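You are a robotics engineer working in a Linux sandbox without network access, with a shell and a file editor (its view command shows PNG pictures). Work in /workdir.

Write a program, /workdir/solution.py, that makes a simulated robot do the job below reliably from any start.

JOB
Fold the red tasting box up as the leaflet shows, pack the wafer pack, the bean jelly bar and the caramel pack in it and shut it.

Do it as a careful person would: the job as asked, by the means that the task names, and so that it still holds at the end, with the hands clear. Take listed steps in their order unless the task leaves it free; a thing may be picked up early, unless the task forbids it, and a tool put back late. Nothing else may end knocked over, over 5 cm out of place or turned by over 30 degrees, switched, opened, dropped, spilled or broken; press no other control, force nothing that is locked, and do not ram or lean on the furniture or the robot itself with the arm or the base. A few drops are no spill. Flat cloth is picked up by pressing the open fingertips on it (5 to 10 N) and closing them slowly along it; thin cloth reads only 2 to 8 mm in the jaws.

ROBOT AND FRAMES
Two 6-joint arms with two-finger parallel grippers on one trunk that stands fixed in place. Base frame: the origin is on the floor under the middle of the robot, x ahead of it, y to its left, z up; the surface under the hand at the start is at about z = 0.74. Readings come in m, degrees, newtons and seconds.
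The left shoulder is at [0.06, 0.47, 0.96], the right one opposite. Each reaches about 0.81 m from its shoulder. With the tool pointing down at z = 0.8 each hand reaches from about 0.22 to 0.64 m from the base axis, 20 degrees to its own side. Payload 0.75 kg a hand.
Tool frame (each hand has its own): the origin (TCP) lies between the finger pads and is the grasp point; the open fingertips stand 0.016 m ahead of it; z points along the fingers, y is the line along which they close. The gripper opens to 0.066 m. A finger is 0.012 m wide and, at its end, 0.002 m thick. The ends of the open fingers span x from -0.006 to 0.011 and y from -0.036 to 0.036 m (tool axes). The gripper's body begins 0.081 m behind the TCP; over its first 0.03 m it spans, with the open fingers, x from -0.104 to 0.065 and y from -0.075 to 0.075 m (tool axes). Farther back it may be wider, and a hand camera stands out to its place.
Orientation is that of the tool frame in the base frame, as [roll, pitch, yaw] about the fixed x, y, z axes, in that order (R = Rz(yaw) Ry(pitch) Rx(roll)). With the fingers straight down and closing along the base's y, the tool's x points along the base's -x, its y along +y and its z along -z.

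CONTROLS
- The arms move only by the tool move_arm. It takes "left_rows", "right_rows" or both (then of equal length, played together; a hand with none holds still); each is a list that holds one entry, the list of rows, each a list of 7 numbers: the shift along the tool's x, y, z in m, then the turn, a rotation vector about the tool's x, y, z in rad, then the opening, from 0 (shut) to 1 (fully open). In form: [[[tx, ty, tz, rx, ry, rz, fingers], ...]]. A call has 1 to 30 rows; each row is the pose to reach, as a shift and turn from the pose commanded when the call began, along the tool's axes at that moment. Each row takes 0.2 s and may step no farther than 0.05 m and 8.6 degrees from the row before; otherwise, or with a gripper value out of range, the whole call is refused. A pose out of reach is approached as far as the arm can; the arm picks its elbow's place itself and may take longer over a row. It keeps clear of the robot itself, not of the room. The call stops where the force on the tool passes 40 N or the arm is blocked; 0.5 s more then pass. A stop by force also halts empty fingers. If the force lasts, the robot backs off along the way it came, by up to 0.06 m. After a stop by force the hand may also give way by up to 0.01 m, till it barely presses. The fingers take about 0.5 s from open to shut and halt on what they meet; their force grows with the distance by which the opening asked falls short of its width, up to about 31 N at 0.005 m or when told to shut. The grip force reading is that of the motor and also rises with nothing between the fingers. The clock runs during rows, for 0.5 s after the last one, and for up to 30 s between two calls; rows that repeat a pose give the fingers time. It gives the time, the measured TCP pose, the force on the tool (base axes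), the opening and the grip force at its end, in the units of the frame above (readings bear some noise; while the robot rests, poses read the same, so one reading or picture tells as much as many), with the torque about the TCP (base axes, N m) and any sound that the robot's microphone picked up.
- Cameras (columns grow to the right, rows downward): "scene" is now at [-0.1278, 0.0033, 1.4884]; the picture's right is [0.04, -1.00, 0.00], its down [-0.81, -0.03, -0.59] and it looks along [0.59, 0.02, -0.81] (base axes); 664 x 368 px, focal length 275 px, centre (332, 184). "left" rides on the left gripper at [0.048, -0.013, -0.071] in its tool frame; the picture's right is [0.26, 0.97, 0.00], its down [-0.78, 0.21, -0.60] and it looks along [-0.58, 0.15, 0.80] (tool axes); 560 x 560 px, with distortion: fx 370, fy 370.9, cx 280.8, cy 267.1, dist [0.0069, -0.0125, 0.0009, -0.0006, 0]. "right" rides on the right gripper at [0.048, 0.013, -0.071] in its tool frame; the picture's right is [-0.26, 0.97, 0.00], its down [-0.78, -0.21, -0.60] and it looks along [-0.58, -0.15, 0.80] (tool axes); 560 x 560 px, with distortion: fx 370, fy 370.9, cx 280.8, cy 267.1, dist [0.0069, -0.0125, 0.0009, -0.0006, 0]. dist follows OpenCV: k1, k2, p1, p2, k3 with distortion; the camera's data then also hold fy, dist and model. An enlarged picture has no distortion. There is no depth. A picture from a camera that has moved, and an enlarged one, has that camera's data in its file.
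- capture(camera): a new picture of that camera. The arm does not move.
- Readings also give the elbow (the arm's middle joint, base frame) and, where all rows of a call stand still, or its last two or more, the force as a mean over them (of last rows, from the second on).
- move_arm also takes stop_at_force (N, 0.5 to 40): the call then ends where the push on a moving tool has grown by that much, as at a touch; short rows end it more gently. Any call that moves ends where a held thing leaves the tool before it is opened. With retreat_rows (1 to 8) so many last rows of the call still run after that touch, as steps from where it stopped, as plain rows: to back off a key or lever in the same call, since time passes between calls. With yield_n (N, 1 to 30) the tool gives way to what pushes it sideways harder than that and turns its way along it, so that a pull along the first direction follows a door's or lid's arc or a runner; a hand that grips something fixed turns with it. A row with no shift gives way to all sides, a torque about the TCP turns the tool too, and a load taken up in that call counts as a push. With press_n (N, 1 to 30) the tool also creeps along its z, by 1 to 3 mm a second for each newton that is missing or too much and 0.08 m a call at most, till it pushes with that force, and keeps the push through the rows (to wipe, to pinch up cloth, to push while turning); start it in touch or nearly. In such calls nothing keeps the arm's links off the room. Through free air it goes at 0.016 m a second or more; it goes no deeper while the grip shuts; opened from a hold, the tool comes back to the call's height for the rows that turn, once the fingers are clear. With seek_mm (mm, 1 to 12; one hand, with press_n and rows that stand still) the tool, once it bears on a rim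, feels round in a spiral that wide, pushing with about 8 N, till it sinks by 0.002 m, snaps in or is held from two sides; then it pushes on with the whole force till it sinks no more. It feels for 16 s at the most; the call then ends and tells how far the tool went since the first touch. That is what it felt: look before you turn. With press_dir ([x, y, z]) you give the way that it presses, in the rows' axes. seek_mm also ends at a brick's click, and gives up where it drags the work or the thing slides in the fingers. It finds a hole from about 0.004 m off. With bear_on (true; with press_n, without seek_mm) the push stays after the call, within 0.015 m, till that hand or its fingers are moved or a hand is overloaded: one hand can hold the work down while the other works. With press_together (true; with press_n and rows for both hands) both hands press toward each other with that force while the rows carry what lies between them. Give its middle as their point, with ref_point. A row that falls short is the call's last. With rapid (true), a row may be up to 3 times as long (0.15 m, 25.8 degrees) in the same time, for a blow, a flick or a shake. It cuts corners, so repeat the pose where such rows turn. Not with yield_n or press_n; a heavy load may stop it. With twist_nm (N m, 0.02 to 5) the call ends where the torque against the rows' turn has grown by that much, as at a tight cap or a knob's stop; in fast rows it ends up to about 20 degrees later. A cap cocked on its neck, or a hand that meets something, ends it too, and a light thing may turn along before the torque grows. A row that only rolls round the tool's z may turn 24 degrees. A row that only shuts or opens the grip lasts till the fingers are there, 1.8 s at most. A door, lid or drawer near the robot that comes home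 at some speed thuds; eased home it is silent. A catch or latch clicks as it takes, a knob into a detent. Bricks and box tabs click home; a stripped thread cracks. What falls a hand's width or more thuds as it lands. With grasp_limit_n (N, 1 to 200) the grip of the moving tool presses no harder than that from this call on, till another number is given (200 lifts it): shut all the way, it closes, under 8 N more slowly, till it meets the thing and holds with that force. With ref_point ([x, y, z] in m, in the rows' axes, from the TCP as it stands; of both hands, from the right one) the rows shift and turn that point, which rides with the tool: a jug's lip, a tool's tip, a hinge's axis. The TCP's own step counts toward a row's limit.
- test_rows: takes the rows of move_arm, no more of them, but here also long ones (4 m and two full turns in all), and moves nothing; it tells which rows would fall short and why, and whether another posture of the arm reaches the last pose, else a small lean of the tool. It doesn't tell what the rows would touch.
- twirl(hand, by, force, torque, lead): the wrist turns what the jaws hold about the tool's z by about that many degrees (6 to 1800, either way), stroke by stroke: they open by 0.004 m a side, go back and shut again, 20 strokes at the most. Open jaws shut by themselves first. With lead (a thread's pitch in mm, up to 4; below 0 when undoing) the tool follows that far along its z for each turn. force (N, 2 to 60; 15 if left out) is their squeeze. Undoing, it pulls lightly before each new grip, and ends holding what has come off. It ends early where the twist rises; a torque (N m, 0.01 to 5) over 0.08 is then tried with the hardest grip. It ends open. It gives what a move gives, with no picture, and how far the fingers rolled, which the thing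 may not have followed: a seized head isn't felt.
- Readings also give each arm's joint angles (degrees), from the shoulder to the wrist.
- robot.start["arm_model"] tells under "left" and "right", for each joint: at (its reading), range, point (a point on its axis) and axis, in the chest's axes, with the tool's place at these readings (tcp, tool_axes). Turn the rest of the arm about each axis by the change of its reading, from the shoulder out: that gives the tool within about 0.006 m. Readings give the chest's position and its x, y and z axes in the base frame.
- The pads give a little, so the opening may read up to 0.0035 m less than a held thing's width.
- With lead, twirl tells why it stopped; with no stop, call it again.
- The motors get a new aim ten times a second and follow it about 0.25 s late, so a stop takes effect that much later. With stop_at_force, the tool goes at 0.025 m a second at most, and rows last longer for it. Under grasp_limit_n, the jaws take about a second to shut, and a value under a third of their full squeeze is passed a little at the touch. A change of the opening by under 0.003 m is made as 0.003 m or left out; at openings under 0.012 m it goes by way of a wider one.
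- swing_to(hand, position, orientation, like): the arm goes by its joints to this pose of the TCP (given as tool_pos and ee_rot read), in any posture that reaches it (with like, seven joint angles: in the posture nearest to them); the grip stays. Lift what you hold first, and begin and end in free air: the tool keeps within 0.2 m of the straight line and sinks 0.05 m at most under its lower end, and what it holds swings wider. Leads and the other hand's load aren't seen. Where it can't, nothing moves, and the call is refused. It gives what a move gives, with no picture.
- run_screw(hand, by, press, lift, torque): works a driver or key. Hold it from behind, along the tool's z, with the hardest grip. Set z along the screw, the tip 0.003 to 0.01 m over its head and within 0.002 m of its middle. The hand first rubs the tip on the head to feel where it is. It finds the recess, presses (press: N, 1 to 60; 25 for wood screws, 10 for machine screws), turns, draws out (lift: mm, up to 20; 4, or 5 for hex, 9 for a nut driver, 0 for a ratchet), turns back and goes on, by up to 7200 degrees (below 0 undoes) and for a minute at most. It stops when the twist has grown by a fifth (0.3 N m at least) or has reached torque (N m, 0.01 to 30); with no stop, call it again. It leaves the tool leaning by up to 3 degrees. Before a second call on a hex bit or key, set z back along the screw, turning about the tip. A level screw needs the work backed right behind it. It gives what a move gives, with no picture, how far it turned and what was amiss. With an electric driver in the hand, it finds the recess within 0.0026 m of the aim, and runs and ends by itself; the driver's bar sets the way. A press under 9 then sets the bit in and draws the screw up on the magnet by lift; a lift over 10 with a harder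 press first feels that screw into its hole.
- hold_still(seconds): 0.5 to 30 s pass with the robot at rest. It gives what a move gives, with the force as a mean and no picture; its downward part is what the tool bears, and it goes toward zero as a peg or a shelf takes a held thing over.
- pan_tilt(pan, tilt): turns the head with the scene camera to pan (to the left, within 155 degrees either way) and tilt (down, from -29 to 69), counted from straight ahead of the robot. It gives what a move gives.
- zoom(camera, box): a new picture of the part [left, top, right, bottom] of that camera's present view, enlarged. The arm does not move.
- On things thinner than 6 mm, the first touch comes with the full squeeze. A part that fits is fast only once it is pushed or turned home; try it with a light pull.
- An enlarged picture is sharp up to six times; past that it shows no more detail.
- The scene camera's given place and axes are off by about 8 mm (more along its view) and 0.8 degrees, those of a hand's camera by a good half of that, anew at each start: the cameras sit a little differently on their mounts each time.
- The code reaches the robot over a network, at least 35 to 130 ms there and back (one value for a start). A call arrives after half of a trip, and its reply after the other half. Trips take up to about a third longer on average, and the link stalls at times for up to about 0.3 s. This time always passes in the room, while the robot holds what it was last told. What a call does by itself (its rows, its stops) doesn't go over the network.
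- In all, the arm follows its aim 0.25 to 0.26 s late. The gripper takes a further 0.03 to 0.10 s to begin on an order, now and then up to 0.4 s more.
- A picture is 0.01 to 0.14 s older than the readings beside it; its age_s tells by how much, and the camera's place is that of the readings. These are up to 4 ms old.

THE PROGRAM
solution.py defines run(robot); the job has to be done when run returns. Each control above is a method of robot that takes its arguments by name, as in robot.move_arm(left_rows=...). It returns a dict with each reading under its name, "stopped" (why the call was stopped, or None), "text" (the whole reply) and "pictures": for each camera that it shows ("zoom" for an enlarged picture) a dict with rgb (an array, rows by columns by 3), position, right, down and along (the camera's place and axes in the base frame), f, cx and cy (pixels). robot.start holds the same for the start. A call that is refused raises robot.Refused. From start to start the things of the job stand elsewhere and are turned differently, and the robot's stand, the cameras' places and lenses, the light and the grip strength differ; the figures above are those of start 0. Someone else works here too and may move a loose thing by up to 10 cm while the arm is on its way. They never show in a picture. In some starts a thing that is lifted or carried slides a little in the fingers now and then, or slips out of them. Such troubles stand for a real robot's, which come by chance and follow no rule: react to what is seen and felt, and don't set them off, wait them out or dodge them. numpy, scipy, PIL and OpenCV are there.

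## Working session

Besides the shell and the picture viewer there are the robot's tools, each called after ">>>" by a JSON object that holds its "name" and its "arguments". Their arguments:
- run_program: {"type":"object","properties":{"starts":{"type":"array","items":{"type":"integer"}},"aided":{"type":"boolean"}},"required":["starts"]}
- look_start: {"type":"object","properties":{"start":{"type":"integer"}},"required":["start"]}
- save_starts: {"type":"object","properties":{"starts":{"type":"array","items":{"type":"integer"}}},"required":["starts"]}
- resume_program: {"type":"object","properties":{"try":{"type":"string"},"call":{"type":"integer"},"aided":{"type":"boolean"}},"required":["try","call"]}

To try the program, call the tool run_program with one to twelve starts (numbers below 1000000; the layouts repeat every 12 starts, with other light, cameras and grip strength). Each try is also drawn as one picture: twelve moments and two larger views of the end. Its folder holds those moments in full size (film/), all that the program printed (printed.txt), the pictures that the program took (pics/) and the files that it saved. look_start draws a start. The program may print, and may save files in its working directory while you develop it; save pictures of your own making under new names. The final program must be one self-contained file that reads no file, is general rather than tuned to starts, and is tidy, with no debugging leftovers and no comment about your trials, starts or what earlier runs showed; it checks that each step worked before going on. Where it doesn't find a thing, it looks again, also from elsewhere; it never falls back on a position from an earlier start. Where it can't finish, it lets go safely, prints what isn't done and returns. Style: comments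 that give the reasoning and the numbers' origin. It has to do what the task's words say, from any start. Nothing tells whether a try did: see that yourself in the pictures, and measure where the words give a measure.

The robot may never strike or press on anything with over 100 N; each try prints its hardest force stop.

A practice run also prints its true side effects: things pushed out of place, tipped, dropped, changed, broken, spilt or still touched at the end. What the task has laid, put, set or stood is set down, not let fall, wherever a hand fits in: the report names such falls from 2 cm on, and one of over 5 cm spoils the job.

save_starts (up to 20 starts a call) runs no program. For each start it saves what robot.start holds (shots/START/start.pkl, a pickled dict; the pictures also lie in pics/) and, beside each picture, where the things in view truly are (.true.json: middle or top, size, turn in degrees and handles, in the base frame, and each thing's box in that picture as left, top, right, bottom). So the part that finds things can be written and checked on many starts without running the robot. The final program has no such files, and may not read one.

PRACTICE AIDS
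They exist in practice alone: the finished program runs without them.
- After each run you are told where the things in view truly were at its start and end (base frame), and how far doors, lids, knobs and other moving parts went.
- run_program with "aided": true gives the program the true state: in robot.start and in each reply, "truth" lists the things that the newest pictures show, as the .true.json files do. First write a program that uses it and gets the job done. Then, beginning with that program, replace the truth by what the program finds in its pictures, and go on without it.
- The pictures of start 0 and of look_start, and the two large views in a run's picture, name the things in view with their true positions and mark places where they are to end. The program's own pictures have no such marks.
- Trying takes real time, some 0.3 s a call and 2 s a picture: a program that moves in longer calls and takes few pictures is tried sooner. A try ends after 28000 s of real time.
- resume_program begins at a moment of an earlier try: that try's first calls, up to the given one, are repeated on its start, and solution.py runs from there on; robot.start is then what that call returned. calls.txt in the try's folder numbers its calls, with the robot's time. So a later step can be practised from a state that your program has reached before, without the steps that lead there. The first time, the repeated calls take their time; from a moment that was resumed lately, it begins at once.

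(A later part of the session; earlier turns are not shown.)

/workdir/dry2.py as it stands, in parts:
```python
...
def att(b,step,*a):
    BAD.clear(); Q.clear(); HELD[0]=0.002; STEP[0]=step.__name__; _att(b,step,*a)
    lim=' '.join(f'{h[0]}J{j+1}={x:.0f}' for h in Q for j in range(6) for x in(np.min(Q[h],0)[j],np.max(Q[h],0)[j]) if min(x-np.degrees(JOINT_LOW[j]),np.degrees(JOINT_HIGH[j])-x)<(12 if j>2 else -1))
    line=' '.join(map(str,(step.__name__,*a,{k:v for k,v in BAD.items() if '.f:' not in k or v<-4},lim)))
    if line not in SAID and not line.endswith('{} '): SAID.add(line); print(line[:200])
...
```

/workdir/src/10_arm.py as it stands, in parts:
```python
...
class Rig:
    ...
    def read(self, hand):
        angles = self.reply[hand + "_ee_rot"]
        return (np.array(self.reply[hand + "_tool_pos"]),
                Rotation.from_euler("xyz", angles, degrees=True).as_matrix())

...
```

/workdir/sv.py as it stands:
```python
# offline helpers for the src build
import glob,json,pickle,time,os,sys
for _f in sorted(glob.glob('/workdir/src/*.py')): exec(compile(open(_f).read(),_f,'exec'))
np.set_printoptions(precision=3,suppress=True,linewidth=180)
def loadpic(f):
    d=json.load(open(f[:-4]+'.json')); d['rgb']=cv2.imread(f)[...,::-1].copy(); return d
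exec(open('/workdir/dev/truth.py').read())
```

```bash
cd /workdir && cat src/45_bench* src/50_fold*
```

```text
# ---------------------------------------------------------------- ways of touching the box

OTHER = {"left": "right", "right": "left"}
# The four long edges of a finger, in mm from the middle of its tip: x, away from the other finger, z.
FINGER = np.vstack([np.linspace((6 * x, tip, 0), (22 * x, root, -51), 52)
                    for x in (-1, 1) for tip, root in ((0, 5), (2.5, 27))])


def pressing(box, u, v, camera, lean=0, gap=0.05, height=HALF_CARD):
    """Both fingertips set down on the box. The hand leans away from its camera's side."""
    z = toward(-Z, camera, lean)
    tip = box.at(u, v, height + 6 * np.sin(np.radians(abs(lean))))
    return Pose.with_tip(tip, tool(z, np.cross(z, camera)), gap)


def against(pose, side, box, panel):
    """The pose, shifted square to a panel until one finger touches the panel's outer face."""
    R, p = box.frames()[panel]
    _, v, height = ((pose.tip(side) + FINGER * [1, side, 1] @ pose.R.T * MM - p) @ R / MM).T
    extent = np.array(PANELS[panel][3])[:, 1]
    over = (v > extent.min()) & (v < extent.max())
    return pose.moved(-(height[over].max() + HALF_CARD) * MM * R[:, 2])


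@dataclass
class Pinch:
    """A grip that rides with a panel: its point (mm), the fingers' direction and their closing line."""
    panel: str
    point: tuple
    into: np.ndarray
    across: np.ndarray

    def at(self, box, gap=0.0):
        R = box.frames()[self.panel][0]
        return Pose(box.at(*self.point, self.panel), tool(R @ self.into, R @ self.across), gap)


class Pad:
    """The pad of one open finger, set against a panel's free edge to push the panel up.

    The hand is tilted by 6 degrees, so that the idle finger is clear of the card.
    """

    def __init__(self, box, panel, point, direction, camera, lean=0):
        self.box, self.panel, self.point, self.direction = box, panel, point, direction
        self.outward = box.R @ direction
        self.side = np.sign(np.cross(Z, self.outward) @ camera)
        self.down = toward(-Z, -self.outward, 6)
        self.R = tool(toward(self.down, camera, lean), self.side * toward(self.outward, -Z, 6))

    def edge(self, angles):
        """The edge's lower corner, the direction from the crease to it, and the panel's normal."""
        box = self.box.folded(angles)
        R = box.frames()[self.panel][0]
        return box.at(*self.point, -HALF_CARD, self.panel), R @ self.direction, R[:, 2]

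    def slope(self, angles):
        along = self.edge(angles)[1]
        return (np.degrees(np.arctan2(along[2], along @ self.outward)) + 45) % 360 - 45

    def force(self, angles, lengthwise, square):
        _, along, normal = self.edge(angles)
        return square * normal - lengthwise * along

    def at(self, angles, out=0, up=0, wider=0):
        """The finger reaches 12 mm past the edge, or down to the table."""
        corner, along, _ = self.edge(angles)
        slope, table = self.slope(angles), TABLE + 0.005 * abs(self.R[2, 0])
        tip = corner + self.down * min(0.012, corner[2] - table) if slope < 84 else corner - 0.012 * along
        # The jaws narrow as the panel comes over, to stay clear of the other hand.
        gap = np.interp(slope, (50, 110), (0.045, 0.014)) + wider * MM
        return Pose.with_tip(tip + (out * self.outward + up * Z) * MM, self.R, gap, self.side)

    def carried(self, start, angles, turn):
        """The finger stays on the edge as it met it at the start, and turns by that many degrees."""
        pose, turn = self.at(start), turned(np.cross(self.outward, Z), turn)
        return replace(pose, p=self.edge(angles)[0] + turn @ (pose.p - self.edge(start)[0]), R=turn @ pose.R)


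class Bench:
    """The robot, what it knows of the box, and the moves that all steps share."""

    def __init__(self, rig, eye, box):
        self.rig, self.eye = rig, eye
        self.box = self.expected = box

    def clear_height(self):
        """The TCP's height for travel: over the walls, or over the lid once that is raised."""
        return 1.0 if max(self.box["back"], self.expected["back"]) > 15 else 0.89

    def expect(self, angles):
        self.expected = self.box.folded(angles)

    def look(self):
        """Measure the box. It may be as expected, as it was, or between."""
        creases = [name for name in CREASES if self.expected[name] != self.box[name]]
        guesses = [self.expected] if self.expected is self.box else [self.expected, self.box]
        self.box = self.expected = self.eye.measure(guesses, creases)

    def withdraw(self):
        """Let go of everything and get the hands out, whatever they were doing."""
        rig = self.rig
        for way_out in range(6):
            for hand in [hand for hand in HANDS if not rig.is_parked(hand)]:
                pose = rig.goal(hand).pushing(0)
                free = pose.opened(np.clip(rig.width(hand) + 0.008, 0.02, FULL_GAP))
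                # Along the fingers first; where the other arm is in the way, homeward or up.
                direction = (-pose.R[:, 2], unit(SHOULDER[hand] - pose.p), Z)[way_out % 3]
                try:
                    rig.move_hand(hand, pose, free, free.moved(0.04 * direction))
                    rig.park(hand, self.clear_height())
                except Hitch:
                    continue
        if not all(rig.is_parked(hand) for hand in HANDS):
            raise GiveUp("the hands cannot be withdrawn")

    def attempt(self, step, *arguments):
        try:
            step(self, *arguments)
            for hand in HANDS:
                self.rig.park(hand, self.clear_height())
        except Hitch as hitch:
            print(f"{step.__name__}: {hitch}; looking again")
            self.withdraw()
        self.look()

    def enter(self, check=True, **poses):
        """Bring parked hands to poses just short of the box, and see that it is still there."""
        height = self.clear_height()
        for hand, pose in poses.items():
            self.rig.swing(hand, self.rig.overhead(hand, pose, height))
        paths = {hand: [pose.moved(max(0, height - 0.04 - pose.p[2]) * Z), pose] for hand, pose in poses.items()}
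        self.rig.move(**paths, step=0.03, grasp_limit_n=200)
        if check and self.eye.has_moved(self.eye.box_view, lambda view: view.redness() > 0.5):
            raise Hitch("the box has been moved")
        for hand in poses:
            self.rig.settle(hand)

    def enter_holding(self, hand, pose, holder, force):
        """Bring one hand to a pose, and hold the box down with the other."""
        self.enter(**{OTHER[hand]: holder.moved(0.006 * Z), hand: pose})
        self.press(OTHER[hand], holder, force)

    def press(self, hand, pose, force):
        self.rig.move_hand(hand, *(pose.pushing(-share * force * Z) for share in (0, 0.5, 1)), step=0.008)

    def unpress(self, hand):
        pose = self.rig.goal(hand).pushing(0)
        self.rig.move_hand(hand, pose, pose.moved(0.02 * Z), pose.moved(0.07 * Z), step=0.03)

    def braced(self, hand, path, **options):
        """Move one hand while the one that holds the box leans against its push.

        The table's friction takes over half of that push; the soft arm has to take the rest.
        """
        holder = self.rig.goal(OTHER[hand])
        counter = [holder.pushing(holder.force * Z - 0.42 * pose.force * (X + Y)) for pose in path]
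        self.rig.move(**{hand: path, OTHER[hand]: counter}, **options)

    def grip(self, hand, pose, force=200):
        self.rig.move_hand(hand, pose)
        self.rig.move_hand(hand, pose.opened(0), grasp_limit_n=force)
        # Pinched card reads 1.8 mm, shut fingers 0.
        if self.rig.width(hand) < 0.0008:
            raise Hitch(f"the {hand} hand has missed its grip")

    def release(self, hand, gap=0.035, back=0.04):
        pose = self.rig.goal(hand).pushing(0)
        free = pose.opened(min(FULL_GAP, max(gap, self.rig.width(hand) + 0.015)))
        self.rig.move_hand(hand, pose, free, free.backed(back))

    def bend(self, hand, pinch, box, start, top, rest, seconds, by=12):
        """Bend a pinched panel, hold it while the crease sets, and ease it back to its rest.

        A panel that snaps back, or is pushed back, loses much of its set.
        """
        self.rig.move_hand(hand, *(pinch.at(box.folded(a)) for a in steps(start, top, by)), turn=8)
        self.rig.wait(seconds)
        self.rig.move_hand(hand, *(pinch.at(box.folded(a)) for a in steps(top, rest, by)), turn=8)


# ---------------------------------------------------------------- moving the box

# The near side has to be 0.28 m ahead for a hand to get behind it past the robot's trunk.
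NEAR_SIDE_PLACE = (0.425, 0.02, 0)
# The left arm has to be bent at the far side, or its joints' friction swamps the feel.
FAR_SIDE_PLACE = (0.355, 0.04, 0)
# Here both hands reach the rest of the box with their fingers upright.
WORK_PLACE = (0.376, 0.015, 0)


def drag(bench, goal):
    """Slide the flat blank under the fingertips of both hands."""
    paths = {}
    for hand, v in (("left", 230), ("right", -150)):
        start, end = (pressing(box, -20, v, -box.R[:, 0], gap=0.02) for box in (bench.box, goal))
        # The soft arms trail a dragged load by about 6 mm.
        beyond = end.moved(0.006 * unit(end.p - start.p))
        paths[hand] = [start.moved(0.015 * Z), start, start.pushing(-4 * Z), beyond.pushing(-4 * Z),
                       end, end.moved(0.015 * Z)]
    bench.enter(**{hand: path[0] for hand, path in paths.items()})
    bench.rig.move(**paths, step=0.012)


def shift(bench, place):
    """Slide the box to a place: by a side wall if one stands in reach, else under the fingertips."""
    box = bench.box
    goal = bench.expected = Box(*place, box.angles)
    side, s = ("near side", -1) if box.p[0] > 0.35 else ("far side", 1)
    if box[side] < 70:
        drag(bench, goal)
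        return
    hand, sign = ("left", 1) if box.p[1] > 0 else ("right", -1)
    pinch, upright = Pinch(side, (138 * s, 0, 0), -s * X, -s * sign * Z), {side: max(88, box[side])}
    if box["lid"] > 25:
        hand, pinch = "right", Pinch("floor", (0, -78, 44), -Z, Y)
    start, end = pinch.at(box.folded(upright), 0.04), pinch.at(goal.folded(upright))
    bench.enter(**{hand: start.backed(0.025)})
    bench.grip(hand, start)
    bench.rig.move_hand(hand, end, step=0.015, turn=4)
    bench.rig.settle(hand)
    bench.rig.move_hand(hand, end)
    bench.release(hand, back=0.025)


# ---------------------------------------------------------------- pushing panels up

def angles_of(box, creases):
    return {name: box[name] for name in creases}


def sprung_back(start, top):
    return {name: max(start[name], at_rest(angle)) for name, angle in top.items()}


def prise(bench, hand, pad, start, top, push, turn):
    """Lift a flat panel by the friction of a fingertip on its cut edge; return its new rest.

    No fingertip gets under card that lies flat. The crease resists with 3 to 5 N at the
    edge, which takes a push of 13 to 16 N along the panel, and even so the tip slips off
    at 25 to 30 degrees. The set that remains is enough for a deeper seat the next time.
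    """
    rig, seat, inward = bench.rig, pad.at(start), -pad.outward
    square, share, goal = 4, 0, 0.75
    bench.braced(hand, [pad.at(start, 4, 3), pad.at(start, 3).pushing(-5 * Z)]
                 + [seat.pushing(part * push * inward - 4 * Z) for part in (0.2, 0.6, 1)], step=0.01)
    low, rise = rig.pose(hand).tip(pad.side)[2], (pad.edge(top)[0] - pad.edge(start)[0])[2]

    def carried(angles, lengthwise, square):
        risen = pad.slope(angles) - pad.slope(start)
        return pad.carried(start, angles, turn * min(30, risen)).pushing(pad.force(angles, lengthwise, square))

    # Under this push the panel buckles about as readily as the arm gives way, so the height
    # has to be felt for, and briskly, as the tip creeps. The gripper reads half of the push.
    for _ in range(5):
        push += 2 * (rig.grip_force(hand) < 0.4 * min(push, 16) and push < 19)
        bench.braced(hand, [carried(between(start, top, goal), push, square)], step=0.007, turn=8)
        before, share = share, (rig.pose(hand).tip(pad.side)[2] - low) / rise
        if share > 0.82 or rig.grip_force(hand) < 2:
            break
        square += np.clip(8 * (goal - share - 0.1), 0, 3)
        goal = max(goal + 0.1, share + 0.3)
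    held = rig.grip_force(hand) > 2
    reached = between(start, top, np.clip(share if held else before, 0, 1.2))
    rig.wait(4)
    rest = sprung_back(start, reached)
    way = steps(reached, rest, 7)
    pushes = held * np.linspace(0.7 * push, 2, len(way))
    eased = [carried(angles, lengthwise, 0) for angles, lengthwise in zip(way, pushes)]
    bench.braced(hand, eased + [eased[-1].moved(-0.008 * inward).pushing(0), pad.at(rest, 8, 4)], turn=8)
    return rest


def sweep(bench, hand, pad, start, stages, seconds, most_push=14, last_push=3.5):
    """Push a panel that stands off the table through these stages, and ease it back."""
    slope = pad.slope(start)
    # While the panel is low, only friction keeps its edge on the pad.
    push = min(most_push, np.interp(slope, (8, 20, 60), (14, 7, 2)))
    bench.braced(hand, [pad.at(start, 10), pad.at(start, 3).pushing(-3 * (slope < 12) * Z),
                        pad.at(start).pushing(-push * pad.outward)], step=0.01)
    way = [angles for a, b in zip([start, *stages], stages) for angles in steps(a, b, 8)]
    path = [pad.at(a).pushing(pad.force(a, np.interp(pad.slope(a), (20, 70), (push, 0)), 3.5)) for a in way]
    bench.braced(hand, path + [path[-1].pushing(pad.force(way[-1], 0, last_push))])
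    bench.rig.wait(seconds)
    free = pad.slope(sprung_back(start, way[-1])) - 12
    back = [angles for angles in way[::-1] if pad.slope(angles) > free]
    # The jaws open a little, or the robot would take the load's end for a lost grip.
    bench.braced(hand, [pad.at(angles, wider=4) for angles in back] + [pad.at(back[-1], 6, up, 4) for up in (0, 30)])


# ---------------------------------------------------------------- the leaflet's steps

def sign_of(panel):
    return -1 if panel.startswith("near") else 1


def fold_side(bench, side):
    """Take a side up in three strokes: off the table, halfway, and as far as its ears let it.

    In one long stroke the edge would ride up the pad, till the finger pushed the wall's foot.
    """
    box, s = bench.box, sign_of(side)
    # The scene camera cannot tell 25 from 50 degrees on the far side; starting low suits both.
    start = {side: box[side] if box[side] > 65 else np.clip(box[side], 0, 22)}
    # The hands lean apart, each toward its own shoulder. The holder is as near to the
    # line of the push as they allow, since a hard push turns a box that is held beside it.
    hand, v, camera = ("left", 40, -box.R[:, 1]) if s > 0 else ("right", 0, box.R[:, 1])
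    pad = Pad(box, side, (140.8 * s, v), s * X, camera, 15)
    holder = pressing(box, -35 * s, v - s * (25 if box[side] < 20 else 50), -camera, 33, 0.04)
    bench.enter_holding(hand, pad.at(start, 10, 12), holder, 21 if box[side] < 20 else 16)
    if box[side] < 3.5:
        bench.expect({side: 6})
        prise(bench, hand, pad, start, {side: 24}, 16, 0.25)
    elif box[side] < 20:
        bench.expect({side: 36})
        sweep(bench, hand, pad, start, [{side: 83}], 3)
    else:
        bench.expect({side: 86, side.replace("side", "back ear"): -10, side.replace("side", "front ear"): -10})
        sweep(bench, hand, pad, start, [{side: 148}], 25, last_push=8)
    bench.unpress(OTHER[hand])


def fold_ear(bench, ear):
    """Pinch an ear and turn it in. Its side is held upright by the same grip."""
    box, s = bench.box, sign_of(ear)
    side = ear.split()[0] + " side"
    if "back" in ear:
        hand, k, lean, holder = "left", 1, 0, pressing(box, 0, -60, box.R[:, 1], 33, 0.04)
    else:
        # The lean keeps the right wrist clear of the trunk; the holder has the back ears behind it.
        hand, k, lean, holder = "right", -1, 8, pressing(box, 0, 48, -box.R[:, 1], 20, 0.02)
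    pinch = Pinch(ear, (138 * s, 114 * k, 0), toward(-s * X, k * Y, lean), -k * Z)
    start, top, rest = ({side: 88, ear: angle} for angle in (box[ear], 147, at_rest(147)))
    first = pinch.at(box.folded(start), 0.05)
    bench.expect(rest)
    bench.enter_holding(hand, first.backed(0.025), holder, 10)
    bench.grip(hand, first, 20)
    bench.bend(hand, pinch, box, start, top, rest, 8)
    bench.release(hand, back=0.024)
    bench.unpress(OTHER[hand])


def front_at(*angles):
    return dict(zip(("front", "rim", "inner"), angles))


def front_holder(box):
    return pressing(box, 0, 62, -box.R[:, 1], 15, 0.02)


def raise_front(bench):
    """Push the front wall up by the edge of the inner wall; its three creases share the bend."""
    box = bench.box
    pad, start = Pad(box, "inner", (0, -183.8), -Y, -box.R[:, 0]), angles_of(box, front_at(0, 0, 0))
    stages = [front_at(30, 20, 18), front_at(60, 25, 22), front_at(88, 32, 28)]
    bench.expect(sprung_back(start, stages[-1]))
    bench.enter_holding("right", pad.at(start, 7, 12), front_holder(box), 19)
    # A crease softens as it is bent, and the rim's has to stay ahead of the inner wall's for
    # the roll. A hard push along the wall would favour the latter, so the pushes are light.
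    if pad.slope(start) < 6:
        start = prise(bench, "right", pad, start, front_at(0, 19, 18), 13, 0.7)
    sweep(bench, "right", pad, start, [a for a in stages if a["front"] > start["front"]], 3, most_push=8)
    bench.unpress("left")


def roll_front(bench):
    """Roll the inner wall over the ears with one finger, then squeeze it home with both."""
    box, rig = bench.box, bench.rig
    V = box.R[:, 1]

    def upright(tilt):
        return tool(toward(-Z, -V, tilt), V)

    def rolling(angles):
        # The finger at +y touches the inner wall 42 mm from its crease. As the wall comes
        # down, the hand straightens and the other finger closes in on the front wall.
        rolled, state = sum(angles.values()), box.folded(angles)
        tilt = np.interp(rolled, (173, 209, 231, 248), (-25, -15, -5, 2))
        gap = np.interp(rolled, (136, 173, 209, 231, 248), (52, 60, 60, 48, 34)) * MM
        pose = Pose.with_tip(state.at(0, -179.5, 0, "inner"), upright(tilt), gap, 1)
        normal = state.frames()["inner"][0][:, 2]
        return against(pose, 1, state, "inner").pushing(np.interp(rolled, (60, 90, 200), (1, 3, 4.5)) * normal)

    def squeezing(v, tilt):
        return Pose.with_tip(box.at(0, v, 12), upright(tilt), 0)

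    # The creases give way one after another: the front's first, the inner wall's last.
    start = angles_of(box, front_at(0, 0, 0))
    stages = [front_at(88, 26, 22), front_at(88, 60, 25), front_at(88, 95, 26), front_at(89, 97, 45)]
    stages = [a for a in stages if sum(a.values()) > sum(start.values())] + [front_at(89, 97, 62)]
    bench.expect(front_at(60, 50, 40))
    if box["front"] < 80:
        touch = rolling(start)
        first = touch.moved(-0.01 * unit(touch.force)).pushing(0)
        bench.enter_holding("right", first.moved(0.02 * Z), front_holder(box), 14)
        rig.clicks = 0
        rig.move_hand("right", first, *(rolling(angles) for a, b in zip([start, *stages], stages)
                                        for angles in steps(a, b, 9)))
    else:
        first = squeezing(-70, 2).opened(0.05)
        bench.enter_holding("right", first.backed(0.05), front_holder(box), 14)
        rig.move_hand("right", first)
    rig.move_hand("right", *[squeezing(-73, 2).pushing(-4 * V - 3 * Z)] * 3)
    # The doubled wall reads 8 to 22 mm. Its tabs jam on the floor just short of their
    # slots; rocking the wall walks them in.
    if 0.006 < rig.width("right") < 0.028:
        for tilt in (4, 6, 10, 16):
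            for rocked in (-12, tilt):
                rig.move_hand("right", *[squeezing(-77, rocked)] * 2, turn=4)
            if rig.clicks >= 2:
                bench.box = bench.expected = box.folded(LOCKED_TRAY)
                break
        rig.move_hand("right", *[squeezing(-77, 0).pushing(-6 * Z)] * 2)
    # A wall that has not locked springs up again, and must not be left leaning on a finger.
    bench.release("right", 0.026 if rig.clicks >= 2 else 0.05, 0.1)
    bench.unpress("left")


WINGS = ("near wing", "far wing")
LID_BEND = 128      # as far as a pinched wing or flap turns before the hand meets the lid


def fold_lid_parts(bench):
    """Tip the box up by its front wall, so that the wings and the flap can be pinched.

    They are too short and stiff to be prised off the table.
    """
    box, rig = bench.box, bench.rig
    wall, tilt, rest = Pinch("floor", (0, -78, 32), -Z, Y), 35, 0.6 * (LID_BEND - 12)
    parts = [name for name in (*WINGS, "flap") if box[name] < 50]

    def tipped(degrees, angles=()):
        # In the air the lid sags under its own weight.
        sagging = min(1, degrees / 8)
        return box.tilted(degrees).folded({"back": box["back"] - 2 * sagging, "lid": box["lid"] - sagging, **dict(angles)})

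    def take(pinch):
        first = pinch.at(tipped(tilt), 0.06)
        rig.park("left")
        bench.enter(check=False, left=first.backed(0.08))
        bench.grip("left", first)

    bench.expect(dict.fromkeys(parts, rest))
    bench.enter(right=wall.at(box, 0.04).backed(0.04))
    bench.grip("right", wall.at(box, 0.04))
    try:
        rig.move_hand("right", *(wall.at(box.tilted(a)).pushing(-3 * Z) for a in range(5, tilt + 1, 5)))
        for wing in set(parts) & set(WINGS):
            s = sign_of(wing)
            pinch = Pinch(wing, (116 * s, 254, 0), toward(-Y, -s * X, 15), -Z)
            take(pinch)
            bench.bend("left", pinch, tipped(tilt), {wing: box[wing]}, {wing: LID_BEND}, {wing: rest}, 5)
            bench.release("left", back=0.09)
        if "flap" in parts:
            pinch = Pinch("flap", (0, 318, 0), -Y, -Z)
            take(pinch)
            # The box comes down while the flap goes up, which keeps the wrist in its range.
            angles = np.linspace(max(0, box["flap"]), 90, 13)[1:]
            tilts = np.interp(angles, (0, 30, 60, 90), (tilt, 20, 8, 0))
            rig.move(left=[pinch.at(tipped(t, {"flap": a})) for t, a in zip(tilts, angles)],
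                     right=[wall.at(box.tilted(t)).pushing(-3 * Z) for t in tilts], turn=8)
            bench.bend("left", pinch, box, {"flap": 90}, {"flap": LID_BEND}, {"flap": rest}, 5)
            bench.release("left")
    except Hitch:
        bench.release("left", FULL_GAP, 0.09)
        raise
    finally:
        now = np.degrees(np.arccos(min(1, -rig.goal("right").R[2, 2])))
        rig.move_hand("right", *(wall.at(box.tilted(a)) for a in np.linspace(now, 0, 8)))
    bench.release("right", 0.04)


def overbend_wing(bench, wing):
    """Press a wing on to 155 degrees, so that it stays just past upright and clears the side."""
    box, s = bench.box, sign_of(wing)
    V = box.R[:, 1]
    pad, start = Pad(box, wing, (128 * s, 225), s * X, -V), angles_of(box, [wing])
    bench.expect({wing: 92})
    bench.enter_holding("left", pad.at(start, 7, 12), pressing(box, 0, 40, -V, -10), 14)
    sweep(bench, "left", pad, start, [{wing: 155}], 12)
    bench.unpress("right")


def raise_back(bench):
    """Lift the lid by a wing until the back wall is upright. It stays at about half of that."""
    box = bench.box
    pinch = Pinch("near wing", (-120, 210, 0), toward(X, -Y, 50), Z)
    start, top, rest = ({"near wing": 90, "back": angle} for angle in (box["back"], 90, at_rest(90)))
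    first = pinch.at(box.folded(start), 0.04)
    # The right hand holds the front wall, well off to the side where the left does not come.
    wall = Pinch("floor", (50, -78, 36), toward(-Z, -X, 10), Y).at(box, 0.03)
    bench.enter(left=first.backed(0.04), right=wall.backed(0.04))
    bench.expect({"back": 40})
    bench.grip("right", wall)
    bench.grip("left", first)
    bench.bend("left", pinch, box, start, top, rest, 10, by=6)
    bench.release("left", back=0.05)
    bench.release("right")


def shut(bench):
    """Push the lid over with the left hand, then tuck the flap in and press with the right.

    The flap has been left short of upright on purpose: sprung against the front wall,
    it is what keeps the lid down.
    """
    box, rig = bench.box, bench.rig
    U, V, _ = box.R.T

    def pushing_over(angles, out=0):
        # The fingertips slide down the lid as it comes over, to leave its end to the other hand.
        state, R = box.folded(angles), tool(toward(-Z, -V, 40), -U)
        v = np.interp(angles["back"] + angles["lid"], (100, 150), (264, 199))
        if sprung and angles["back"] < 90:
            # Its wings lie on the back ears, and ride over them only if it is pushed at the hinge.
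            v = 140
        pose = against(Pose.with_tip(state.at(0, v, 0, "lid"), R, 0.05), 1, state, "lid")
        return pose.moved(-out * MM * state.frames()["lid"][0][:, 2])

    def tucking(lid, flap):
        # One fingertip is on the lid and one on the flap, with their crease between them.
        state = box.folded({"back": 90, "lid": lid, "flap": flap})
        upper, lower = state.at(0, 272.6, -HALF_CARD, "lid"), state.at(0, 306.6, -HALF_CARD, "flap")
        R = tool(np.cross(upper - lower, U) * -np.sign(np.cross(upper - lower, U)[2]), upper - lower)
        return Pose.with_tip(lower, R, np.linalg.norm(upper - lower), -1)

    def closing(lid, tilt, gap):
        # The lower finger swings clear of the flap and of the front wall.
        state = box.folded({"back": 90, "lid": lid})
        return Pose.with_tip(state.at(0, 271, -HALF_CARD, "lid"), tool(toward(-Z, V, tilt), V), gap, 1)

    # The lid's crease gives way only once the back wall stands against its ears.
    start, flap, sprung = angles_of(box, ("back", "lid")), min(box["flap"], 85), box["lid"] > 25
    stages = [{"back": 89, "lid": min(start["lid"], 48)}, {"back": 90, "lid": max(8, min(start["lid"], 50))},
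              {"back": 90, "lid": 63}]
    way = [angles for a, b in zip([start, *stages], stages) for angles in steps(a, b, 5)]
    rim = Pose.with_tip(box.at(0, -77, 52.5), tool(V - Z, V), 0.004, -1)
    bench.enter_holding("left", pushing_over(start, 12).moved(0.03 * Z), rim, 10)
    bench.expect({"back": 88, "lid": 94, "flap": 86})
    rig.move_hand("left", pushing_over(start, 12), *map(pushing_over, way))
    rig.move_hand("right", rim, rim.backed(0.03), rim.backed(0.03).moved(0.05 * Z - 0.02 * V).opened(0.02),
                  tucking(62, flap).backed(0.03), tucking(62, flap).backed(0.008), tucking(65, flap), turn=5)
    # With the lid held by the right hand, the left goes to hold the box at its back edge.
    free, back_edge = pushing_over(way[-1], 15), pressing(box, 0, 82, -V, 26, height=48.4)
    rig.move_hand("left", free, free.moved(0.06 * V), back_edge.moved(0.012 * Z))
    rig.settle("left")
    bench.press("left", back_edge, 12)
    for lid, flap, force in ((66, flap + 12, 1.5), (68, 95, 2.5), (70, 110, 3), (74, 110, 3), (79, 106, 3)):
        rig.move_hand("right", *[tucking(lid, flap).pushing(force * V)] * 2, turn=4)
    for pose, force in ((closing(82, 35, 0.028), 1.5), (closing(85, 15, 0.045), 3),
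                        (closing(90, 15, 0.045), 5), (closing(91, 15, 0.045), 9)):
        rig.move_hand("right", *[pose.pushing(-force * Z)] * 2, turn=5)
    rig.wait(20)
    bench.unpress("left")
    bench.unpress("right")
```

```bash
cd /workdir && cat src/60_pack* src/70_run*; cat mk2; ls dev; cat dev/spy.py 2>/dev/null
```

```text
# ---------------------------------------------------------------- packing

# The packs lie side by side with their lengths along v. Each is lowered where the fingers
# have room and then slid over; the jelly bar so pushes the wafer pack on toward the wall.
# name: u where it is lowered and u where it is let go, in mm
SLOTS = {"wafer pack": (-35, -43), "bean jelly bar": (20, -9), "caramel pack": (43, 43)}
GRIP_DEPTH = 0.009      # the wedge-shaped fingers take up less room the less deep they reach
GRIP_FORCE = 4.5         # soft food keeps a dent from 7 N on


def pack_grip(pack, camera, lean, gap):
    """The hand across the pack's middle. It leans along the pack, toward its camera's side."""
    z = toward(-Z, -camera, lean)
    return Pose.with_tip(pack.foot + (pack.size[2] - GRIP_DEPTH) * Z, tool(z, np.cross(z, camera)), gap)


def reach_for(rig, pack):
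    """The nearer hand, the end of the pack that faces its shoulder, and the least lean that reaches."""
    hand = "left" if pack.foot[1] > 0.1 else "right"
    camera = pack.along * np.sign(pack.along @ (SHOULDER[hand] - pack.foot))
    for lean in range(0, 46, 5):
        pose = pack_grip(pack, camera, lean, FULL_GAP)
        if np.linalg.norm(pose.p - WRIST_TO_TCP * pose.R[:, 2] - SHOULDER[hand]) < 0.588:
            break
    return hand, camera, lean


def is_packed(bench, name):
    """Whether the pack's wrapper shows inside the walls, and clear of where the wings come down."""
    view, box = bench.eye.box_view, bench.box
    length, width, height = PACKS[name][0]
    mask = ndimage.binary_opening(pack_colour(view, name), iterations=1)
    points = view.on_plane(np.argwhere(mask)[:, ::-1], TABLE + (2 * HALF_CARD + height) * MM)
    u, v, _ = ((points - box.p) @ box.R / MM).T
    near = (np.abs(u) < 110) & (np.abs(v) < 100)
    pixel = np.linalg.norm(view.p - box.p) / view.f[0] / MM
    if np.count_nonzero(near) * pixel ** 2 < 0.15 * length * width:
        return False
    return np.percentile(np.abs(u[near]), 99) < 88 and np.percentile(np.abs(v[near]), 99) < 80


def put_in(bench, name):
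    """Pick a pack up and set it down in its slot."""
    rig, eye, box = bench.rig, bench.eye, bench.box
    pack = eye.find_pack(name)
    if pack is None:
        raise Hitch(f"the {name} is not in sight")
    seen = eye.pack_view
    hand, camera, lean = reach_for(rig, pack)
    grip = pack_grip(pack, camera, lean, FULL_GAP)
    rig.swing(hand, rig.overhead(hand, grip, 0.87))
    rig.move_hand(hand, grip.moved(0.06 * Z), grip.moved(0.02 * Z))
    if eye.has_moved(seen, lambda view: pack_colour(view, name)):
        raise Hitch(f"the {name} has been moved")
    rig.settle(hand)
    bench.grip(hand, grip, GRIP_FORCE)
    width = rig.width(hand)
    if abs(width - pack.size[1]) > 0.008:
        raise Hitch(f"the {name} is not square in the fingers")
    V = box.R[:, 1]
    lowered, slid = (pack_grip(replace(pack, foot=box.at(u, 3, HALF_CARD)), V if hand == "left" else -V, lean, 0)
                     for u in SLOTS[name])
    lifted = grip.opened(0).moved(0.03 * Z)
    rig.move_hand(hand, lifted, step=0.01)
    # The pack stays low over the table; the left hand takes it round the far side of the raised lid.
    way = [(150, 330, 115), (150, 60, 115)] if hand == "left" else [(0, -170, 85)]
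    rig.move_hand(hand, rig.overhead(hand, lifted, box.at(*way[0])[2]),
                  *(replace(lowered, p=box.at(*point)) for point in way), lowered.moved(0.07 * Z))
    rig.settle(hand)
    rig.move_hand(hand, lowered.moved(0.07 * Z), lowered.moved(0.004 * Z), slid.moved(0.004 * Z),
                  slid.pushing(-1.5 * Z), step=0.01)
    free = slid.opened(pack.size[1] + 0.006)
    rig.move_hand(hand, free, free.moved(0.02 * Z), free.moved(0.08 * Z), step=0.015)


# ---------------------------------------------------------------- the job

def bring(bench, place, slack):
    """Have the box near a place, from which all the steps' reaches are reckoned."""
    for _ in range(4):
        if bench.box.distance_to(Box(*place)) < slack:
            return
        bench.attempt(shift, place)
    if bench.box.distance_to(Box(*place)) > 2 * slack:
        raise GiveUp("the box cannot be brought into reach")


def achieve(bench, aim, done, step, *arguments, place=WORK_PLACE, slack=0.016, tries=5):
    """Repeat a step until the scene camera shows that it has taken."""
    for _ in range(tries):
        if done(bench.box):
            return
        bring(bench, place, slack)
        bench.attempt(step, *arguments)
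    if not done(bench.box):
        raise GiveUp(aim + " has not worked")


def fold_sides(bench):
    for side, place in (("near side", NEAR_SIDE_PLACE), ("far side", FAR_SIDE_PLACE)):
        achieve(bench, f"folding the {side}", lambda box: box[side] > 80, fold_side, side, place=place, tries=12)


def fold_ears(bench):
    for ear in ("near back ear", "far back ear", "near front ear", "far front ear"):
        achieve(bench, f"folding the {ear}", lambda box: box[ear] > 72, fold_ear, ear)


def fold_front(bench):
    achieve(bench, "raising the front wall", lambda box: box["front"] > 30, raise_front, tries=8)
    achieve(bench, "locking the front wall", lambda box: box["front"] > 80 and bench.rig.clicks >= 2, roll_front)


def fold_lid(bench):
    achieve(bench, "folding the wings and the flap",
            lambda box: min(box[name] for name in (*WINGS, "flap")) >= 50, fold_lid_parts)
    for wing in WINGS:
        achieve(bench, f"setting the {wing} upright", lambda box: box[wing] > 85, overbend_wing, wing)
    achieve(bench, "raising the back wall", lambda box: box["back"] > 25, raise_back)


def pack_sweets(bench):
    for name in SLOTS:
        achieve(bench, f"packing the {name}", lambda box: is_packed(bench, name), put_in, name, slack=0.03)


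def shut_lid(bench):
    achieve(bench, "shutting the lid", lambda box: box["back"] + box["lid"] > 174, shut, slack=0.03)


STAGES = {"sides": fold_sides, "ears": fold_ears, "front wall": fold_front, "lid and back wall": fold_lid,
          "packing": pack_sweets, "shutting": shut_lid}


def set_up(rig):
    for hand in HANDS:
        rig.park(hand)
    eye = Eye(rig)
    for _ in range(3):
        try:
            bench = Bench(rig, eye, calibrate(rig, eye))
            bench.look()
            return bench
        except Hitch as hitch:
            print(f"{hitch}; looking again")
    raise GiveUp("the hands cannot be calibrated on the blank")


def run(robot):
    rig, to_do = Rig(robot), dict(STAGES)
    try:
        bench = set_up(rig)
        for name, stage in STAGES.items():
            stage(bench)
            del to_do[name]
        print("The box is folded, packed and shut.")
    except (GiveUp, Hitch) as reason:
        print(f"Stopped: {reason}. Not done: {', '.join(to_do)}.")
#!/usr/bin/env python3
"""mk2 final | mk2 [stages=a-b] [resume=RUN:CALL] [extra.py ...]"""
import sys,glob,pickle,py_compile
a=sys.argv[1:]; src=''.join(open(f).read() for f in sorted(glob.glob('/workdir/src/*.py')))
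if a!=['final']:
    src+=''.join(open('/workdir/dev/'+f).read() for f in ['truth.py','spy.py'])
    for x in a:
        if x.startswith('stages='): src+=f"ONLY={tuple(map(int,x[7:].split('-')))}\n"
        elif x.startswith('resume='):
            run,n=x[7:].split(':'); M=pickle.load(open(glob.glob(f'/workdir/runs/{run}*')[0]+'/marks.pkl','rb'))
            src+=f"RESUME={dict(M[int(n)],n=int(n))}\n"
        else: src+=open('/workdir/dev/'+x).read()
open('/workdir/solution.py','w').write(src); py_compile.compile('/workdir/solution.py',doraise=True); print(src.count('\n'),'lines')
base.py
box.py
box_old.py
c0.py
c11.py
c5.py
cal.py
e1.py
e10.py
e11.py
e12.py
e2.py
e3.py
e4.py
e5.py
e6.py
e7.py
e8.py
e9.py
hull.py
kin.py
lid.py
model.py
motion.py
rig.py
sol054.py
spy.py
truth.py
x0.py
x1.py
x2.py
x5.py
# ---- development logging (not part of the final program)
import pickle,sys,time
class SPY: off=None; n=0; truth={}; box=None; lines=[]; marks={}; notes=[]; moved=[]; log=[]
def _absorb(r):
    T=r.get('truth')
    if not T: return
    old=SPY.box; SPY.box=true_box(T,SPY.box)
    for t in T:
        if t['name'] in PACKS or t['name']=='red tasting box': SPY.truth[t['name']]=t
def _packs():
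    return ' '.join(f"{n[:2]}{t['centre'][0]*1000:.0f},{t['centre'][1]*1000:.0f},{t['centre'][2]*1000-740:.0f},{t['yaw']:.0f}"+(f"t{t['tilt']}" if t.get('tilt',0)>3 else '') for n,t in SPY.truth.items() if n in PACKS)
def note(*a):
    s=' '.join(map(str,a)); SPY.lines.append('## '+s); print(s)
_call=Rig.call
def _spied(rig,control,**k):
    f=sys._getframe(1); names=[]
    while f and f.f_code.co_name not in('attempt','run'):
        if f.f_code.co_name not in('move','move_hand','call','_spied'): names.append(f.f_code.co_name)
        f=f.f_back
    try: r=_call(rig,control,**k)
    finally: SPY.n+=1
    old,oldp=SPY.box,_packs(); _absorb(r); s=f"{SPY.n} {'<'.join(names[:2])}"
    for h in HANDS:
        if h+'_rows' in k or k.get('hand')==h:
            a=rig.arms[h]; p,R=true_pose(h,rig.joints(h),a.errors); e=np.round((p-a.goal.p)*1000).astype(int)
            s+=f" {h[0].upper()} e{e[0]},{e[1]},{e[2]} w{rig.width(h)*1000:.1f} g{rig.grip_force(h):.1f} F{np.linalg.norm(rig.reply[h+'_contact_force']):.0f}"
    if SPY.box:
        if old: s+=' | '+brief(SPY.box,old,0.7)
        if _packs()!=oldp: s+=' | '+_packs()
    for key in('stopped','heard'):
        if r.get(key): s+=f' {key}: {r[key]}'
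    for key in r:
        if 'reach' in key: s+=f' {key}: {r[key]}'
    SPY.lines.append(s); SPY.log.append((SPY.n,control,{h:a.goal.__dict__ for h,a in rig.arms.items()},{a:b for a,b in r.items() if a not in('pictures','text')}))
    return r
Rig.call=_spied
_look=Bench.look
def _looked(b):
    old=b.box; t=time.process_time(); _look(b); t=time.process_time()-t; s=f'{SPY.n} {getattr(b,"last","")}>{brief(b.box,old,4)}'
    if SPY.box:
        e=b.box.place-SPY.box.place
        if SPY.off is None: SPY.off=e; s+=f' off {e[0]*1000:+.1f},{e[1]*1000:+.1f},{e[2]:+.1f}'
        e=e-SPY.off; bad=[f'{SHORT[n]}{b.box[n]-SPY.box[n]:+.0f}' for n in CREASES if abs(b.box[n]-SPY.box[n])>3.5]
        if np.hypot(*e[:2])>0.002 or abs(e[2])>0.7: bad.append(f'{e[0]*1000:+.1f},{e[1]*1000:+.1f},{e[2]:+.1f}')
        if bad: s+=' ERR '+' '.join(bad)
    note(s); SPY.lines.append(f'cpu {t:.0f}')
    SPY.marks[SPY.n]=dict(place=b.box.place.tolist(),angles={k:float(v) for k,v in b.box.angles.items()},errors={h:a.errors.tolist() for h,a in b.rig.arms.items()},eye=b.eye.error.tolist(),clicks=b.rig.clicks)
Bench.look=_looked
_attempt=Bench.attempt
def _attempted(b,step,*a):
    b.last=step.__name__[:10]; SPY.lines.append(f'== {step.__name__} {a}'); _attempt(b,step,*a)
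Bench.attempt=_attempted
RESUME=None; ONLY=None
_set_up=set_up
def set_up(rig):
    _absorb(rig.robot.start)
    if not RESUME: return _set_up(rig)
    SPY.n=RESUME['n']; rig.clicks=RESUME['clicks']
    for h in HANDS: rig.arms[h].errors=np.array(RESUME['errors'][h])
    rig.restart()
    for h in HANDS: rig.swing(h,Pose(PARKING[h]+0.005*Z,tool(-Z,Y),0))
    eye=Eye.__new__(Eye); eye.rig,eye.pattern,eye.error=rig,Pattern(),np.array(RESUME['eye']); eye.whole=View(rig.call('capture',camera='scene')['pictures']['scene'])
    b=Bench(rig,eye,Box(*RESUME['place'],RESUME['angles'])); b.look(); return b
_run=run
def run(robot):
    if ONLY:
        for i,k in enumerate(list(STAGES)):
            if not ONLY[0]<=i<=ONLY[1]: del STAGES[k]
    try: _run(robot)
    finally:
        open('log.txt','w').write('\n'.join(SPY.lines)); pickle.dump(SPY.marks,open('marks.pkl','wb')); pickle.dump(SPY.log,open('log.pkl','wb'))
```

```bash
cd /workdir && python3 - <<'E'
s=open('dry2.py').read()
s=s.replace("HELD[0]=0.002; STEP[0]","HELD[0]=0.012 if step.__name__=='roll_front' else 0.002; STEP[0]")
open('dry2.py','w').write(s)
E
./mk2 && time python3 dry2.py 5 | tail -30
```

```text
1823 lines
fold_ear near back ear {'CMDplate': 18, 'hands': 11} lJ6=-160
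fold_ear near front ear {} rJ6=165
overbend_wing near wing {'CMDplate': 16} 
raise_back {} lJ5=118 lJ6=167
put_in caramel pack {'lean l': 5} 
The box is folded, packed and shut.
calls 336 rows 1682
real	0m6.324s
user	0m6.468s
sys	0m0.056s
```

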